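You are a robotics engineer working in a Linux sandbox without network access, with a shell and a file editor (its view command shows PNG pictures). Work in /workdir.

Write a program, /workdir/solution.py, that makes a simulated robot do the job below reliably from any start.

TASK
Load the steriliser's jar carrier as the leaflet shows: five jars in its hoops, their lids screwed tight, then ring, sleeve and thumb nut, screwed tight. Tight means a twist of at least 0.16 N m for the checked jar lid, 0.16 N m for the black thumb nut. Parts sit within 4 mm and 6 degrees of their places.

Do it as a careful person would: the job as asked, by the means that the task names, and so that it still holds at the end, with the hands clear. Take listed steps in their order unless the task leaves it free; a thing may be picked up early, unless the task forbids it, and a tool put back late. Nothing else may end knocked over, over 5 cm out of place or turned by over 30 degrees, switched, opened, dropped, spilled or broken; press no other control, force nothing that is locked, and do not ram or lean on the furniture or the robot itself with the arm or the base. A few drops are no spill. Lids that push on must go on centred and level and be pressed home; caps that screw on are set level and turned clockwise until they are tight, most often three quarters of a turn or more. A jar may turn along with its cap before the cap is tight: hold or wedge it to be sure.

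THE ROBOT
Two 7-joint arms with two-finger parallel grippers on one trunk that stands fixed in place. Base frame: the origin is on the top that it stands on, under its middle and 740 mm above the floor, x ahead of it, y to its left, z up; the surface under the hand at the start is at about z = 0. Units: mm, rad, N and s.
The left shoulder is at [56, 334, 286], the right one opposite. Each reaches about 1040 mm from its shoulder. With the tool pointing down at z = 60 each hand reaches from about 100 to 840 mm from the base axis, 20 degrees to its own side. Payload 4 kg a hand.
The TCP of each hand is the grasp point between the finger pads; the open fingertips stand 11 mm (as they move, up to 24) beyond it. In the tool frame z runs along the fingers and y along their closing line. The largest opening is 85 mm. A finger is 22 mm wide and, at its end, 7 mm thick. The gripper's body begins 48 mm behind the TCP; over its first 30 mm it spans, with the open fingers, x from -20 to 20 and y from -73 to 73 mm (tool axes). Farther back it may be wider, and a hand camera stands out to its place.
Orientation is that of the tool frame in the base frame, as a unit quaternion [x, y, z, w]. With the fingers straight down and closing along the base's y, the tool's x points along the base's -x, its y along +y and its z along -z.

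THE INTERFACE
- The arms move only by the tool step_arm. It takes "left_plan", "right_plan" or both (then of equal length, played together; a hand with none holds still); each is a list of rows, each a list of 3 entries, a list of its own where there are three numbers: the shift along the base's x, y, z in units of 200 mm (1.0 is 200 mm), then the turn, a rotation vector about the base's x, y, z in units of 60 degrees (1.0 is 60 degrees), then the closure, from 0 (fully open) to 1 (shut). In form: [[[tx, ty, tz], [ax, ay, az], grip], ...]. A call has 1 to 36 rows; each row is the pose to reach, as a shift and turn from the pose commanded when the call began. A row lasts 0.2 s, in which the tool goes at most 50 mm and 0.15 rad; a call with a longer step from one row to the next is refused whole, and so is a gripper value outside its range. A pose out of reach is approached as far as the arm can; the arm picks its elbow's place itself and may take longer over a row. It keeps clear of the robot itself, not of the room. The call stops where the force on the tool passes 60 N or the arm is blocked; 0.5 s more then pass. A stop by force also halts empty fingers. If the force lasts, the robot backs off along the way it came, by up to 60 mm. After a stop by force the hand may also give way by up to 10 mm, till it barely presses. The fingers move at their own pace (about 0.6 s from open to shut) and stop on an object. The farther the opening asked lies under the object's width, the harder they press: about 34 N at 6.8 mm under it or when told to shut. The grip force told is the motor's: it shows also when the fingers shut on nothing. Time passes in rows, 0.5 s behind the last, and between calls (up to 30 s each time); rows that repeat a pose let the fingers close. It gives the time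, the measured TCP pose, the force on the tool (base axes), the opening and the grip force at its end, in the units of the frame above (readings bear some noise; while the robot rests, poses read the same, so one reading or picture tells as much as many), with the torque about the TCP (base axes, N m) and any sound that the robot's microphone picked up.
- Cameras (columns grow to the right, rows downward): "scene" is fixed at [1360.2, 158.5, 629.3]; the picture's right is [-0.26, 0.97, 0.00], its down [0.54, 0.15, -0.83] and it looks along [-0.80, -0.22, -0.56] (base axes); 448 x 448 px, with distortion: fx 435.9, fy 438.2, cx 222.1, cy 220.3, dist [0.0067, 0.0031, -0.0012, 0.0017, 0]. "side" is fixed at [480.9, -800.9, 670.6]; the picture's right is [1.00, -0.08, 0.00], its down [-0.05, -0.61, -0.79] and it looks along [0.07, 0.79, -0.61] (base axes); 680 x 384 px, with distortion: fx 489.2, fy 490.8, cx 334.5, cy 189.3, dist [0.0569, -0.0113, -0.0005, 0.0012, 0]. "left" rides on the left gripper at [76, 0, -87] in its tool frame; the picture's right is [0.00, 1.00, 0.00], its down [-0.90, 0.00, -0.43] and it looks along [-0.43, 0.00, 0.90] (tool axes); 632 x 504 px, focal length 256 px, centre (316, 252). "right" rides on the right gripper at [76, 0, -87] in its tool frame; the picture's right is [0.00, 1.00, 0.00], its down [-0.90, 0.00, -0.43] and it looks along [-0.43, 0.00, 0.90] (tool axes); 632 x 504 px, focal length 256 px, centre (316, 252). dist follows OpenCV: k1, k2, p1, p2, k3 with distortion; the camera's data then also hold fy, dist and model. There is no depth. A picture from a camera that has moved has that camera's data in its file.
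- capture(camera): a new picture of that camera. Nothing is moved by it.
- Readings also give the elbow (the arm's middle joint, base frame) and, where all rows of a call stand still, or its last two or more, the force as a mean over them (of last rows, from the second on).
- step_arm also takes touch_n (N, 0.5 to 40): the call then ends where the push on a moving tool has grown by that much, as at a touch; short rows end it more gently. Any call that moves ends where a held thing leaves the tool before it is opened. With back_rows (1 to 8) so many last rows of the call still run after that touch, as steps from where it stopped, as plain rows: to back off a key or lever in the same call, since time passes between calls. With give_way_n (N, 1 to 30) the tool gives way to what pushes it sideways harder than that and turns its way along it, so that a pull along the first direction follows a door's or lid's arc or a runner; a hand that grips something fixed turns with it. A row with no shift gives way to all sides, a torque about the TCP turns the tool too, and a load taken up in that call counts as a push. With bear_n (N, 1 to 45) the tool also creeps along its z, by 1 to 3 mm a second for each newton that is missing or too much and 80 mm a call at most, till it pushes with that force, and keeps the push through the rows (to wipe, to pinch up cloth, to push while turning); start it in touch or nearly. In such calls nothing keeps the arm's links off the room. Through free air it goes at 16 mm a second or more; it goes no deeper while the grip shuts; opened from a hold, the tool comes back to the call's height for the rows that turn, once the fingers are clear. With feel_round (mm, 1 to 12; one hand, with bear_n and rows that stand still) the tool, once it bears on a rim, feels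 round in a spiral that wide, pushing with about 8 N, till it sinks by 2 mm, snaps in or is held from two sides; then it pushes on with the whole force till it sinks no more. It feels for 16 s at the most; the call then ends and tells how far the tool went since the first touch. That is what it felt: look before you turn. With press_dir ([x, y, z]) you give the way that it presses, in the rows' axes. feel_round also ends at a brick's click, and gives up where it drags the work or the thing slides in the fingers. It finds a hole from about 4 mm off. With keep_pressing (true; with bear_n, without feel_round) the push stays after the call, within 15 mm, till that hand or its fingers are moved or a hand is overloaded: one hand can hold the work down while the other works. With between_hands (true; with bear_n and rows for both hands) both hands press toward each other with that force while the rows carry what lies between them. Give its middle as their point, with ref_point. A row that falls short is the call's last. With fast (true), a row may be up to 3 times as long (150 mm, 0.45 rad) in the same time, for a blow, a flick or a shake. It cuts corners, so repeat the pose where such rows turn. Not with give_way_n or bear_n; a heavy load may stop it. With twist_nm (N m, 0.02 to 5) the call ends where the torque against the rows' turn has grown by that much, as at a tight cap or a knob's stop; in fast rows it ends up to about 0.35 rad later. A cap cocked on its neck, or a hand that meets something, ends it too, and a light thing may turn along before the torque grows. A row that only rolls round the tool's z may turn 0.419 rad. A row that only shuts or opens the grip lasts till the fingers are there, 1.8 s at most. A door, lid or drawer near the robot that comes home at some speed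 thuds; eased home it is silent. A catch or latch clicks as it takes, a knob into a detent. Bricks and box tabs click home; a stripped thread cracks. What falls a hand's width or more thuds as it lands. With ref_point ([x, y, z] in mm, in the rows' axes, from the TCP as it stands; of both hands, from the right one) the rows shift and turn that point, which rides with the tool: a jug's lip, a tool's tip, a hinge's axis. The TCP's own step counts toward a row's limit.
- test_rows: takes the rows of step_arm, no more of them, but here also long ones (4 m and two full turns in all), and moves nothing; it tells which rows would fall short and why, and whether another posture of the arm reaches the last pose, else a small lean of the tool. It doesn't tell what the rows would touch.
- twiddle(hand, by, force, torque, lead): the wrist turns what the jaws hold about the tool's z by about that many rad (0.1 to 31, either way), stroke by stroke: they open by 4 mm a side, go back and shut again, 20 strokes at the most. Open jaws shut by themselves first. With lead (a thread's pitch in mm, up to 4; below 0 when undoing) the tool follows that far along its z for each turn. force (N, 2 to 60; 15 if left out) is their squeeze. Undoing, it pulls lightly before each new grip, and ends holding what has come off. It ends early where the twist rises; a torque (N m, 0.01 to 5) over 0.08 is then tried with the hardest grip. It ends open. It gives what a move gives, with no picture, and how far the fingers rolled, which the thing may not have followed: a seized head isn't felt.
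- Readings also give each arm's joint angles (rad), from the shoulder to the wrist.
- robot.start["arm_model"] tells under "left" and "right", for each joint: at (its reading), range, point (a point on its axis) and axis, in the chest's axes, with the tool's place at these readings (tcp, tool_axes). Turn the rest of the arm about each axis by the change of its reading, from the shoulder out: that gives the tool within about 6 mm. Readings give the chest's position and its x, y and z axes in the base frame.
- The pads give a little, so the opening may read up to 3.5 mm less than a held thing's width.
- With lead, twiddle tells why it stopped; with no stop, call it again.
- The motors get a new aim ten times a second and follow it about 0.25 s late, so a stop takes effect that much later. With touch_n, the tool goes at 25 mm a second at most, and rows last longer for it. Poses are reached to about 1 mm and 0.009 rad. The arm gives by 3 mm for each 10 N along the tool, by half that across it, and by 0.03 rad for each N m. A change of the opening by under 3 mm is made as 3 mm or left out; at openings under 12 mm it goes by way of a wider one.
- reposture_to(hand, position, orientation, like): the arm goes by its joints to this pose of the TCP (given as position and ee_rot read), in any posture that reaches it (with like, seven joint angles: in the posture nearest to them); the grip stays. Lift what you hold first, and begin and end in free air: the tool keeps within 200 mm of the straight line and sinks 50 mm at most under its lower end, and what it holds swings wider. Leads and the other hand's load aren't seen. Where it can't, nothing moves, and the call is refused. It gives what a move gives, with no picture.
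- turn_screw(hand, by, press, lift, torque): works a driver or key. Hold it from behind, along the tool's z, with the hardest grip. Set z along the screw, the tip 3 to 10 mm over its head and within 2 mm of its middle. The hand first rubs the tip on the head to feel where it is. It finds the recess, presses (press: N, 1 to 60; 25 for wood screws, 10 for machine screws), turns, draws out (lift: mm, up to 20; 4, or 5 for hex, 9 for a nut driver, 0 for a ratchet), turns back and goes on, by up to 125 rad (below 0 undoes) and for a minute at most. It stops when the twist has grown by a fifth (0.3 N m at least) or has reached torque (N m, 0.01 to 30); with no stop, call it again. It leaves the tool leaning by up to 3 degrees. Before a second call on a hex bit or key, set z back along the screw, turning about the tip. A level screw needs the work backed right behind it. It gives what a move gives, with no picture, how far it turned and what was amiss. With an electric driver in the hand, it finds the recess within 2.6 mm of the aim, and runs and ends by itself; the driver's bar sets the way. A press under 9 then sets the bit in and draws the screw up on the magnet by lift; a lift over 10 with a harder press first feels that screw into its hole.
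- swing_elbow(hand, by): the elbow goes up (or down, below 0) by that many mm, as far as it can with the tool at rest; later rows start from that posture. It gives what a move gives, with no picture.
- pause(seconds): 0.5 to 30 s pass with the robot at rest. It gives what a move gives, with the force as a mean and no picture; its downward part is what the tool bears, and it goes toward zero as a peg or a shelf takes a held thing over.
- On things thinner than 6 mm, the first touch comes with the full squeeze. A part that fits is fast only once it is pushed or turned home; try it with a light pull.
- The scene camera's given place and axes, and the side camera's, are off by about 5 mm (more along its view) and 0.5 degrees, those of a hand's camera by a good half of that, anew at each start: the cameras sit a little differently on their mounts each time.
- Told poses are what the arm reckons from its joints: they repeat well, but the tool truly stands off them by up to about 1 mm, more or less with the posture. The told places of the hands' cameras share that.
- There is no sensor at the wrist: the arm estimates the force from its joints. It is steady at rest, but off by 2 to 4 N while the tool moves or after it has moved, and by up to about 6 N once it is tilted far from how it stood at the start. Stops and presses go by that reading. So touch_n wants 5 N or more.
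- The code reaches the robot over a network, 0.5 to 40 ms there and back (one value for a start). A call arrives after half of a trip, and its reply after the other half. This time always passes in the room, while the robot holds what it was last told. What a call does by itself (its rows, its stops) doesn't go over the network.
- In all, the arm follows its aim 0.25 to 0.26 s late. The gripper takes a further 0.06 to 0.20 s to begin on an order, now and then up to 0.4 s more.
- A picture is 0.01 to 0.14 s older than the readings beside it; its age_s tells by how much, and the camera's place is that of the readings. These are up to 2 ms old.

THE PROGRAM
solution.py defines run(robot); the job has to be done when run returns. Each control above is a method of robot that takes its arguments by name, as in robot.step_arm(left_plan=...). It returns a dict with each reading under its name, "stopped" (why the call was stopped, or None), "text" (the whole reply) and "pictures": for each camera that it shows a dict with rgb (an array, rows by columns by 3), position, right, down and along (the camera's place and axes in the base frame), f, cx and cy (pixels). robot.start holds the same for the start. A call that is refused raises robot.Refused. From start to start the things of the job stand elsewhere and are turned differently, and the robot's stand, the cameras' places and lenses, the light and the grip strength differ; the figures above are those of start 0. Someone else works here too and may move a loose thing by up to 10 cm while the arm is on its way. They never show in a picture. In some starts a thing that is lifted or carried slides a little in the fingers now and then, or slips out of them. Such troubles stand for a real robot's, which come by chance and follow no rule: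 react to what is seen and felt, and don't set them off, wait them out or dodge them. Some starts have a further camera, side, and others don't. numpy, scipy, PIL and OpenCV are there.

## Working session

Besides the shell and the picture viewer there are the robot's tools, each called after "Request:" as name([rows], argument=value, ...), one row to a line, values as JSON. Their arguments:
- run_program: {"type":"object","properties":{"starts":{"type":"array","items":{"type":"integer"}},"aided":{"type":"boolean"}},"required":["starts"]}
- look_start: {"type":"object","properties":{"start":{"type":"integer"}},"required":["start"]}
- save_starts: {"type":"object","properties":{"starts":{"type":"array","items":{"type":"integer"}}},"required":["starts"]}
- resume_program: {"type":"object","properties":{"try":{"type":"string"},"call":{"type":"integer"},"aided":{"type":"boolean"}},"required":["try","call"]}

Start 0 reads:
time: 0.0
left_position: [396.0, 234.3, 339.4]
left_ee_rot: [-0.001, 1.0, 0.0, 0.001]
left_wrist_force: [0.0, 0.0, 0.0]
left_torque: [0.0, 0.0, 0.0]
left_gripper_width: 85.1
left_gripper_force: 0.0
left_joint angles: [-0.723, 0.661, -1.766, 1.628, 0.649, 1.644, 2.101]
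left_elbow: [242.0, 506.9, 622.0]
right_position: [443.1, -123.4, 283.0]
right_ee_rot: [0.0, 1.0, 0.0, 0.0]
right_wrist_force: [0.0, 0.0, 0.0]
right_torque: [0.0, 0.0, 0.0]
right_gripper_width: 85.1
right_gripper_force: 0.0
right_joint angles: [0.154, 0.368, -0.483, 1.529, 0.176, 1.286, 2.484]
right_elbow: [208.1, -312.9, 679.0]
chest position: [0.1, -0.1, 286.1]
chest axes: [[1.0, 0.0, 0.0], [0.0, 1.0, 0.0], [0.0, 0.0, 1.0]]
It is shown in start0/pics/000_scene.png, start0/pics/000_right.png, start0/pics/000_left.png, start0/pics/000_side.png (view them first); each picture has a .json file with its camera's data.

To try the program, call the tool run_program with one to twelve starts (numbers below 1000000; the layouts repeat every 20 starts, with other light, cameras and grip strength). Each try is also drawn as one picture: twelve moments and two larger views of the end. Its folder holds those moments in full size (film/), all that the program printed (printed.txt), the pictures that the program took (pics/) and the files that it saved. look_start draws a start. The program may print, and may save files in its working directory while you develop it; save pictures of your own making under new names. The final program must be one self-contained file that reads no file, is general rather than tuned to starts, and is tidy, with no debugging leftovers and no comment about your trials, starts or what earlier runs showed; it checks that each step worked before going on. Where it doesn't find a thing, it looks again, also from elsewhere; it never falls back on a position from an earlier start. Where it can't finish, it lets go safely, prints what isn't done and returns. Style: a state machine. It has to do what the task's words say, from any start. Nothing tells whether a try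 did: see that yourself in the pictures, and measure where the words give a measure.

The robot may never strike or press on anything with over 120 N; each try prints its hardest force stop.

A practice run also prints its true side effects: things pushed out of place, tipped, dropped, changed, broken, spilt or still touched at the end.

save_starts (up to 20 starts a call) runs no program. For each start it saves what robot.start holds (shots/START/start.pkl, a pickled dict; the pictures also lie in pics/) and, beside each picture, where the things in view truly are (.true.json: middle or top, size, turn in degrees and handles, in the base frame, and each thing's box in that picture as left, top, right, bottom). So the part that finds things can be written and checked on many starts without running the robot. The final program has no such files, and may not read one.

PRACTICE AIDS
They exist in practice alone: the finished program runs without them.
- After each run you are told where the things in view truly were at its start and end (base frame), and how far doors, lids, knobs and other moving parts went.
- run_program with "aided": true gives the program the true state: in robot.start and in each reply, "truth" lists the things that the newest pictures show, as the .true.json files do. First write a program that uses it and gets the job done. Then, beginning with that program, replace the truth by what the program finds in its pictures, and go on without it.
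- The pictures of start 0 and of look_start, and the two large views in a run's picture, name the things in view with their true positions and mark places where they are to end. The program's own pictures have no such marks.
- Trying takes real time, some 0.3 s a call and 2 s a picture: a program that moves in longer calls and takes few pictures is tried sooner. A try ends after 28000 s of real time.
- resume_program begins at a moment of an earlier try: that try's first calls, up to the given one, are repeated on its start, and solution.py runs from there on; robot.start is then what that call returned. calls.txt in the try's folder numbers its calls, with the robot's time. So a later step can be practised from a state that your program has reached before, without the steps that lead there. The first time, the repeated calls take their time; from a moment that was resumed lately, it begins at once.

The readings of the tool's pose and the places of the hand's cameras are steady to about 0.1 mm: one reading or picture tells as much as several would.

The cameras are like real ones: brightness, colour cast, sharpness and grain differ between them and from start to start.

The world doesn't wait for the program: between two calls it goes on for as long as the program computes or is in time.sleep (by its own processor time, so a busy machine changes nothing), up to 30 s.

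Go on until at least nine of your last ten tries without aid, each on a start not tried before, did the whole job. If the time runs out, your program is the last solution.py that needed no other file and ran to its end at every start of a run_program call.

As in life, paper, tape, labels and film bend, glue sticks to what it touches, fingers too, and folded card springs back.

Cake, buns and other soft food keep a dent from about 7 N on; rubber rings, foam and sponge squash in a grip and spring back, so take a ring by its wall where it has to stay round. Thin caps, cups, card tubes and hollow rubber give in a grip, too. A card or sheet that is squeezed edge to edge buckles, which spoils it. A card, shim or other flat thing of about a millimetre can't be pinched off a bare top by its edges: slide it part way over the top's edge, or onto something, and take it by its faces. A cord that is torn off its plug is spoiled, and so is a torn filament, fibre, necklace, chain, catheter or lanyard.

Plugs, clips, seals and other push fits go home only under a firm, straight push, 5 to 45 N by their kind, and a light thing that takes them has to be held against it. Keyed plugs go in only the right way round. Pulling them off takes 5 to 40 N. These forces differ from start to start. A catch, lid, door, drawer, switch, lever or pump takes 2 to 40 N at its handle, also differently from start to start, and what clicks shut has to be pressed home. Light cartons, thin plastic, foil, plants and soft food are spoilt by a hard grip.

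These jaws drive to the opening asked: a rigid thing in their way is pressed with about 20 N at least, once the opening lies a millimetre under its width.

```bash
cd /workdir; ls -laR . | head -60; nproc; free -g; python3 -c "import cv2, scipy, numpy; print(cv2.__version__, scipy.__version__, numpy.__version__)"; python3 --version
```

```text
.:
total 16
drwxr-xr-x  4 agent agent 4096 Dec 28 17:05 .
drwxr-xr-x 22 root  root  4096 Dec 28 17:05 ..
drwxr-xr-x  2 agent agent 4096 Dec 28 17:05 pics
drwxr-xr-x  3 agent agent 4096 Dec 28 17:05 start0

./pics:
total 8
drwxr-xr-x 2 agent agent 4096 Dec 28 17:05 .
drwxr-xr-x 4 agent agent 4096 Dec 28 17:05 ..

./start0:
total 12
drwxr-xr-x 3 agent agent 4096 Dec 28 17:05 .
drwxr-xr-x 4 agent agent 4096 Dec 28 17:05 ..
drwxr-xr-x 2 agent agent 4096 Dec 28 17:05 pics

./start0/pics:
total 1664
drwxr-xr-x 2 agent agent   4096 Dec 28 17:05 .
drwxr-xr-x 3 agent agent   4096 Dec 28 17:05 ..
-rw-r--r-- 1 agent agent    193 Jan  1  1970 000_left.json
-rw-r--r-- 1 agent agent 443601 Jan  1  1970 000_left.png
-rw-r--r-- 1 agent agent    183 Jan  1  1970 000_right.json
-rw-r--r-- 1 agent agent 433580 Jan  1  1970 000_right.png
-rw-r--r-- 1 agent agent    273 Jan  1  1970 000_scene.json
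-rw-r--r-- 1 agent agent 349576 Jan  1  1970 000_scene.png
-rw-r--r-- 1 agent agent    274 Jan  1  1970 000_side.json
-rw-r--r-- 1 agent agent 446132 Jan  1  1970 000_side.png
2
               total        used        free      shared  buff/cache   available
Mem:               3           0           3           0           0           3
Swap:              0           0           0
4.12.0 1.16.1 2.3.5
Python 3.13.15
```

View /workdir/start0/pics/000_scene.png

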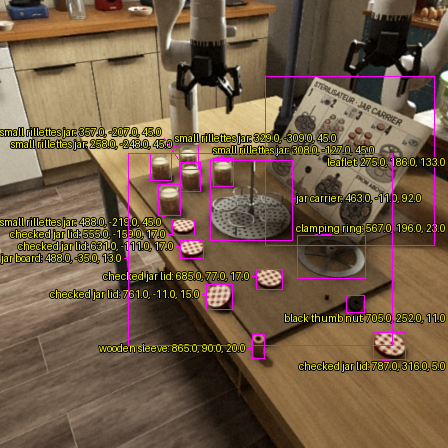

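View /workdir/start0/pics/000_right.png

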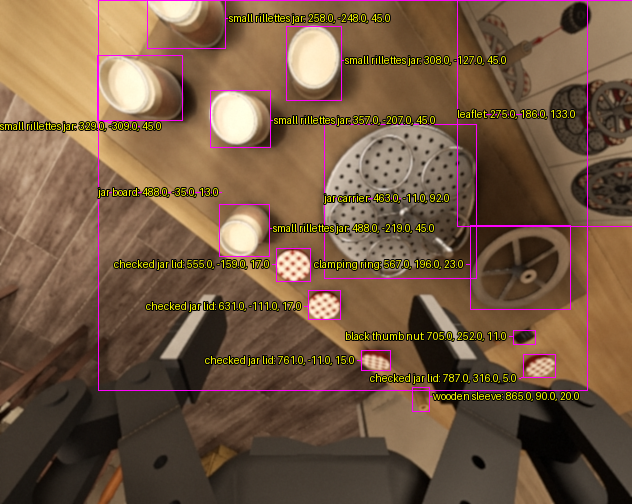

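View /workdir/start0/pics/000_left.png

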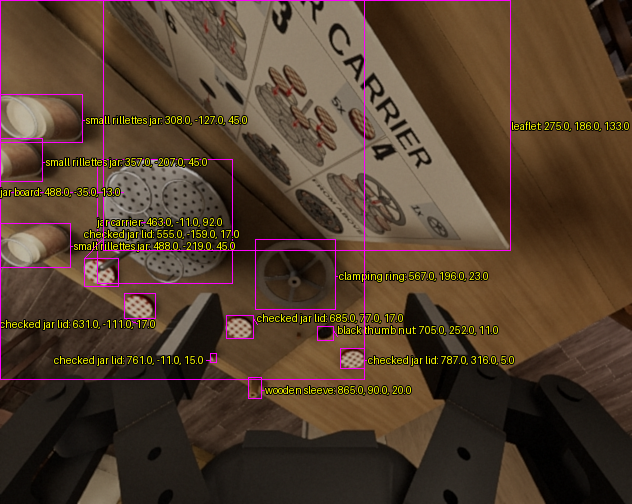

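View /workdir/start0/pics/000_side.png

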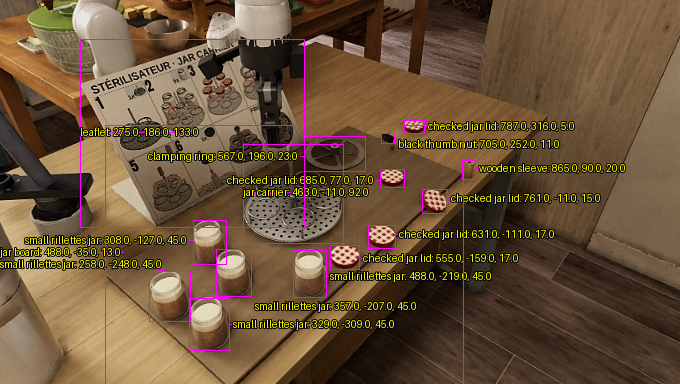

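Request:
save_starts(starts=[0,1,2,3,4,5,6,7,8,9,10,11,12,13,14,15,16,17,18,19])

```text
shots/0: start.pkl, pics/000_scene.true.json, pics/000_right.true.json, pics/000_left.true.json, pics/000_side.true.json
shots/1: start.pkl, pics/000_scene.true.json, pics/000_right.true.json, pics/000_left.true.json, pics/000_side.true.json
shots/2: start.pkl, pics/000_scene.true.json, pics/000_right.true.json, pics/000_left.true.json, pics/000_side.true.json
shots/3: start.pkl, pics/000_scene.true.json, pics/000_right.true.json, pics/000_left.true.json, pics/000_side.true.json
shots/4: start.pkl, pics/000_scene.true.json, pics/000_right.true.json, pics/000_left.true.json, pics/000_side.true.json
shots/5: start.pkl, pics/000_scene.true.json, pics/000_right.true.json, pics/000_left.true.json, pics/000_side.true.json
shots/6: start.pkl, pics/000_scene.true.json, pics/000_right.true.json, pics/000_left.true.json, pics/000_side.true.json
shots/7: start.pkl, pics/000_scene.true.json, pics/000_right.true.json, pics/000_left.true.json, pics/000_side.true.json
shots/8: start.pkl, pics/000_scene.true.json, pics/000_right.true.json, pics/000_left.true.json, pics/000_side.true.json
shots/9: start.pkl, pics/000_scene.true.json, pics/000_right.true.json, pics/000_left.true.json, pics/000_side.true.json
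shots/10: start.pkl, pics/000_scene.true.json, pics/000_right.true.json, pics/000_left.true.json, pics/000_side.true.json
shots/11: start.pkl, pics/000_scene.true.json, pics/000_right.true.json, pics/000_left.true.json, pics/000_side.true.json
shots/12: start.pkl, pics/000_scene.true.json, pics/000_right.true.json, pics/000_left.true.json, pics/000_side.true.json
shots/13: start.pkl, pics/000_scene.true.json, pics/000_right.true.json, pics/000_left.true.json, pics/000_side.true.json
shots/14: start.pkl, pics/000_scene.true.json, pics/000_right.true.json, pics/000_left.true.json, pics/000_side.true.json
shots/15: start.pkl, pics/000_scene.true.json, pics/000_right.true.json, pics/000_left.true.json, pics/000_side.true.json
shots/16: start.pkl, pics/000_scene.true.json, pics/000_right.true.json, pics/000_left.true.json, pics/000_side.true.json
shots/17: start.pkl, pics/000_scene.true.json, pics/000_right.true.json, pics/000_left.true.json, pics/000_side.true.json
shots/18: start.pkl, pics/000_scene.true.json, pics/000_right.true.json, pics/000_left.true.json, pics/000_side.true.json
shots/19: start.pkl, pics/000_scene.true.json, pics/000_right.true.json, pics/000_left.true.json, pics/000_side.true.json
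```

```bash
cd /workdir; cat start0/pics/*.json; ls -R shots | head -40; pip list 2>/dev/null
```

```text
{"position": [319.6, 234.6, 425.8], "right": [-0.0017, 1.0, -0.0001], "down": [0.9016, 0.0016, 0.4326], "along": [0.4326, 0.0006, -0.9016], "f": 256.2, "cx": 316.0, "cy": 252.0, "age_s": 0.095}{"position": [366.2, -123.8, 370.3], "right": [-0.0, 1.0, -0.0], "down": [0.9021, 0.0, 0.4317], "along": [0.4317, -0.0, -0.9021], "f": 256.2, "cx": 316.0, "cy": 252.0, "age_s": 0.095}{"position": [1360.2, 158.5, 629.3], "right": [-0.2615, 0.9652, 0.0], "down": [0.5429, 0.1471, -0.8268], "along": [-0.798, -0.2162, -0.5625], "f": 435.9, "cx": 222.1, "cy": 220.3, "fy": 438.2, "dist": [0.0067, 0.0031, -0.0012, 0.0017, 0], "model": "radial", "age_s": 0.093}{"position": [480.9, -800.9, 670.6], "right": [0.9964, -0.0844, 0.0], "down": [-0.0512, -0.6051, -0.7945], "along": [0.067, 0.7916, -0.6073], "f": 489.2, "cx": 334.5, "cy": 189.3, "fy": 490.8, "dist": [0.0569, -0.0113, -0.0005, 0.0012, 0], "model": "radial", "age_s": 0.099}shots:
0
1
10
11
12
13
14
15
16
17
18
19
2
3
4
5
6
7
8
9

shots/0:
pics
start.pkl

shots/0/pics:
000_left.json
000_left.png
000_left.true.json
000_right.json
000_right.png
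000_right.true.json
000_scene.json
000_scene.png
000_scene.true.json
000_side.json
000_side.png
000_side.true.json
```

```bash
cd /workdir; cat shots/0/pics/000_scene.true.json; echo; python3 -c "
import pickle
s=pickle.load(open('shots/0/start.pkl','rb'))
for k,v in s.items():
    if k=='pictures':
        for c,p in v.items(): print(c,{kk:(vv.shape if kk=='rgb' else vv) for kk,vv in p.items()})
    else: print(k,':',v)
"; python3 -c "import matplotlib" ; python3 -c "import torch"; python3 -c "import sklearn"; which gcc g++ cc
```

```text
{"time_s": 0.0, "things": [{"name": "jar carrier", "centre": [463.0, -11.0, 92.0], "size": [206.0, 206.0, 159.0], "yaw": 45.0, "tilt": 0, "foot_top_z": [12.0, 171.0], "box": [210, 160, 292, 240]}, {"name": "small rillettes jar", "centre": [308.0, -127.0, 45.0], "size": [54.0, 54.0, 66.0], "yaw": 91.0, "tilt": 0, "foot_top_z": [12.0, 78.0], "box": [213, 158, 233, 186]}, {"name": "small rillettes jar", "centre": [258.0, -248.0, 45.0], "size": [54.0, 54.0, 66.0], "yaw": -28.0, "tilt": 0, "foot_top_z": [12.0, 78.0], "box": [179, 145, 198, 169]}, {"name": "small rillettes jar", "centre": [488.0, -219.0, 45.0], "size": [54.0, 54.0, 66.0], "yaw": 45.0, "tilt": 0, "foot_top_z": [12.0, 78.0], "box": [158, 184, 180, 215]}, {"name": "small rillettes jar", "centre": [329.0, -309.0, 45.0], "size": [54.0, 54.0, 66.0], "yaw": -168.0, "tilt": 0, "foot_top_z": [12.0, 78.0], "box": [150, 153, 171, 180]}, {"name": "small rillettes jar", "centre": [357.0, -207.0, 45.0], "size": [54.0, 54.0, 66.0], "yaw": 15.0, "tilt": 0, "foot_top_z": [12.0, 78.0], "box": [180, 162, 200, 191]}, {"name": "clamping ring", "centre": [567.0, 196.0, 23.0], "size": [146.0, 147.0, 22.0], "yaw": 42.0, "tilt": 0, "foot_top_z": [12.0, 34.0], "box": [297, 235, 365, 278]}, {"name":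 "wooden sleeve", "centre": [865.0, 90.0, 20.0], "size": [20.0, 20.0, 40.0], "yaw": 64.0, "tilt": 0, "foot_top_z": [0.0, 40.0], "box": [252, 334, 264, 358]}, {"name": "checked jar lid", "centre": [555.0, -159.0, 17.0], "size": [52.0, 52.0, 10.0], "yaw": 45.0, "tilt": 0, "foot_top_z": [12.0, 23.0], "box": [172, 219, 194, 235]}, {"name": "checked jar lid", "centre": [631.0, -111.0, 17.0], "size": [52.0, 52.0, 10.0], "yaw": -144.0, "tilt": 0, "foot_top_z": [12.0, 23.0], "box": [180, 240, 203, 258]}, {"name": "checked jar lid", "centre": [685.0, 77.0, 17.0], "size": [52.0, 52.0, 10.0], "yaw": -48.0, "tilt": 0, "foot_top_z": [12.0, 23.0], "box": [256, 269, 282, 289]}, {"name": "checked jar lid", "centre": [761.0, -11.0, 15.0], "size": [52.0, 52.0, 10.0], "yaw": -89.0, "tilt": 24, "foot_top_z": [-5.0, 35.0], "box": [206, 284, 232, 309]}, {"name": "checked jar lid", "centre": [787.0, 316.0, 5.0], "size": [52.0, 52.0, 10.0], "yaw": -33.0, "tilt": 0, "foot_top_z": [0.0, 11.0], "box": [373, 332, 405, 359]}, {"name": "black thumb nut", "centre": [705.0, 252.0, 11.0], "size": [32.0, 32.0, 17.0], "yaw": -80.0, "tilt": 24, "foot_top_z": [-5.0, 28.0], "box": [346, 295, 364, 312]}, {"name": "leaflet", "centre": [275.0, 186.0, 133.0], "size": [420.0, 193.0, 265.0], "yaw": 42.0, "tilt": 0, "foot_top_z": [0.0, 265.0], "box": [265, 76, 434, 245]}, {"name": "jar board", "centre": [488.0, -35.0, 13.0], "size": [690.0, 340.0, 26.0], "yaw": 45.0, "tilt": 0, "foot_top_z": [0.0, 26.0], "box": [128, 153, 392, 345]}]}
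stopped : None
text : time: 0.0
left_position: [396.0, 234.3, 339.4]
left_ee_rot: [-0.001, 1.0, 0.0, 0.001]
left_wrist_force: [0.0, 0.0, 0.0]
left_torque: [0.0, 0.0, 0.0]
left_gripper_width: 85.1
left_gripper_force: 0.0
left_joint angles: [-0.723, 0.661, -1.766, 1.628, 0.649, 1.644, 2.101]
left_elbow: [242.0, 506.9, 622.0]
right_position: [443.1, -123.4, 283.0]
right_ee_rot: [0.0, 1.0, 0.0, 0.0]
right_wrist_force: [0.0, 0.0, 0.0]
right_torque: [0.0, 0.0, 0.0]
right_gripper_width: 85.1
right_gripper_force: 0.0
right_joint angles: [0.154, 0.368, -0.483, 1.529, 0.176, 1.286, 2.484]
right_elbow: [208.1, -312.9, 679.0]
chest position: [0.1, -0.1, 286.1]
chest axes: [[1.0, 0.0, 0.0], [0.0, 1.0, 0.0], [0.0, 0.0, 1.0]]
time : 0.0
left_position : [396.0, 234.3, 339.4]
left_ee_rot : [-0.001, 1.0, 0.0, 0.001]
left_wrist_force : [0.0, 0.0, 0.0]
left_torque : [0.0, 0.0, 0.0]
left_gripper_width : 85.1
left_gripper_force : 0.0
left_joint angles : [-0.723, 0.661, -1.766, 1.628, 0.649, 1.644, 2.101]
left_elbow : [242.0, 506.9, 622.0]
right_position : [443.1, -123.4, 283.0]
right_ee_rot : [0.0, 1.0, 0.0, 0.0]
right_wrist_force : [0.0, 0.0, 0.0]
right_torque : [0.0, 0.0, 0.0]
right_gripper_width : 85.1
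right_gripper_force : 0.0
right_joint angles : [0.154, 0.368, -0.483, 1.529, 0.176, 1.286, 2.484]
right_elbow : [208.1, -312.9, 679.0]
chest position : [0.1, -0.1, 286.1]
chest axes : [[1.0, 0.0, 0.0], [0.0, 1.0, 0.0], [0.0, 0.0, 1.0]]
scene {'position': array([1360.2,  158.5,  629.3]), 'right': array([-0.2615,  0.9652,  0.    ]), 'down': array([ 0.5429,  0.1471, -0.8268]), 'along': array([-0.798 , -0.2162, -0.5625]), 'f': 435.9, 'cx': 222.1, 'cy': 220.3, 'fy': 438.2, 'dist': array([ 0.0067,  0.0031, -0.0012,  0.0017,  0.    ]), 'model': 'radial', 'age_s': 0.093, 'rgb': (448, 448, 3)}
right {'position': array([ 366.2, -123.8,  370.3]), 'right': array([-0.,  1., -0.]), 'down': array([0.9021, 0.    , 0.4317]), 'along': array([ 0.4317, -0.    , -0.9021]), 'f': 256.2, 'cx': 316.0, 'cy': 252.0, 'age_s': 0.095, 'rgb': (504, 632, 3)}
left {'position': array([319.6, 234.6, 425.8]), 'right': array([-1.7e-03,  1.0e+00, -1.0e-04]), 'down': array([0.9016, 0.0016, 0.4326]), 'along': array([ 4.326e-01,  6.000e-04, -9.016e-01]), 'f': 256.2, 'cx': 316.0, 'cy': 252.0, 'age_s': 0.095, 'rgb': (504, 632, 3)}
side {'position': array([ 480.9, -800.9,  670.6]), 'right': array([ 0.9964, -0.0844,  0.    ]), 'down': array([-0.0512, -0.6051, -0.7945]), 'along': array([ 0.067 ,  0.7916, -0.6073]), 'f': 489.2, 'cx': 334.5, 'cy': 189.3, 'fy': 490.8, 'dist': array([ 0.0569, -0.0113, -0.0005,  0.0012,  0.    ]), 'model': 'radial', 'age_s': 0.099, 'rgb': (384, 680, 3)}
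arm_model : {'left': {'at': [-0.72222, 0.66113, -1.76697, 1.62822, 0.64926, 1.64375, 2.10085], 'range': [[-3.05433, 3.05433], [-2.19911, 2.19911], [-3.05433, 3.05433], [0.03491, 2.53073], [-3.05433, 3.05433], [-2.04204, 2.04204], [-3.05433, 3.05433]], 'point': [[60.0, 330.0, -128.3], [56.4, 334.0, 0.0], [149.1, 424.2, 166.1], [241.5, 507.3, 336.0], [342.4, 325.8, 355.3], [395.8, 234.6, 363.2], [395.9, 234.5, 195.7]], 'axis': [[0.0, 0.0, -1.0], [-0.6611, 0.7503, 0.0], [0.4607, 0.4059, 0.7893], [0.7097, 0.3656, -0.6022], [0.5057, -0.8595, 0.0742], [0.8619, 0.5071, 0.001], [0.0015, -0.0005, -1.0]], 'slides': [False, False, False, False, False, False, False], 'tcp': [396.1, 234.4, 53.7], 'tool_axes': [[-1.0, -0.0018, -0.0015], [-0.0018, 1.0, -0.0005], [0.0015, -0.0005, -1.0]]}, 'right': {'at': [0.15289, 0.36844, -0.48381, 1.52926, 0.1761, 1.28666, 2.48325], 'range': [[-3.05433, 3.05433], [-2.19911, 2.19911], [-3.05433, 3.05433], [0.03491, 2.53073], [-3.05433, 3.05433], [-2.04204, 2.04204], [-3.05433, 3.05433]], 'point': [[60.0, -330.0, -128.3], [60.8, -335.3, 0.0], [136.7, -330.1, 196.3], [208.0, -313.4, 393.6], [362.7, -185.8, 336.4], [443.0, -123.4, 306.7], [443.0, -123.3, 139.3]], 'axis': [[0.0, 0.0, 1.0], [-0.1524, 0.9883, 0.0], [-0.3559, -0.0549, -0.9329], [-0.5638, 0.8088, 0.1675], [-0.7594, -0.5874, 0.2799], [-0.612, 0.7909, -0.0007], [-0.0007, 0.0003, 1.0]], 'slides': [False, False, False, False, False, False, False], 'tcp': [443.1, -123.4, -2.8], 'tool_axes': [[-1.0, -0.0002, -0.0007], [-0.0002, 1.0, -0.0003], [0.0007, -0.0003, -1.0]]}}Traceback (most recent call last):
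  File "<string>", line 1, in <module>
    import matplotlib
ModuleNotFoundError: No module named 'matplotlib'
Traceback (most recent call last):
  File "<string>", line 1, in <module>
    import torch
ModuleNotFoundError: No module named 'torch'
Traceback (most recent call last):
  File "<string>", line 1, in <module>
    import sklearn
ModuleNotFoundError: No module named 'sklearn'
which: no gcc in (/usr/local/sbin:/usr/local/bin:/usr/sbin:/usr/bin:/sbin:/bin)
which: no g++ in (/usr/local/sbin:/usr/local/bin:/usr/sbin:/usr/bin:/sbin:/bin)
which: no cc in (/usr/local/sbin:/usr/local/bin:/usr/sbin:/usr/bin:/sbin:/bin)
```

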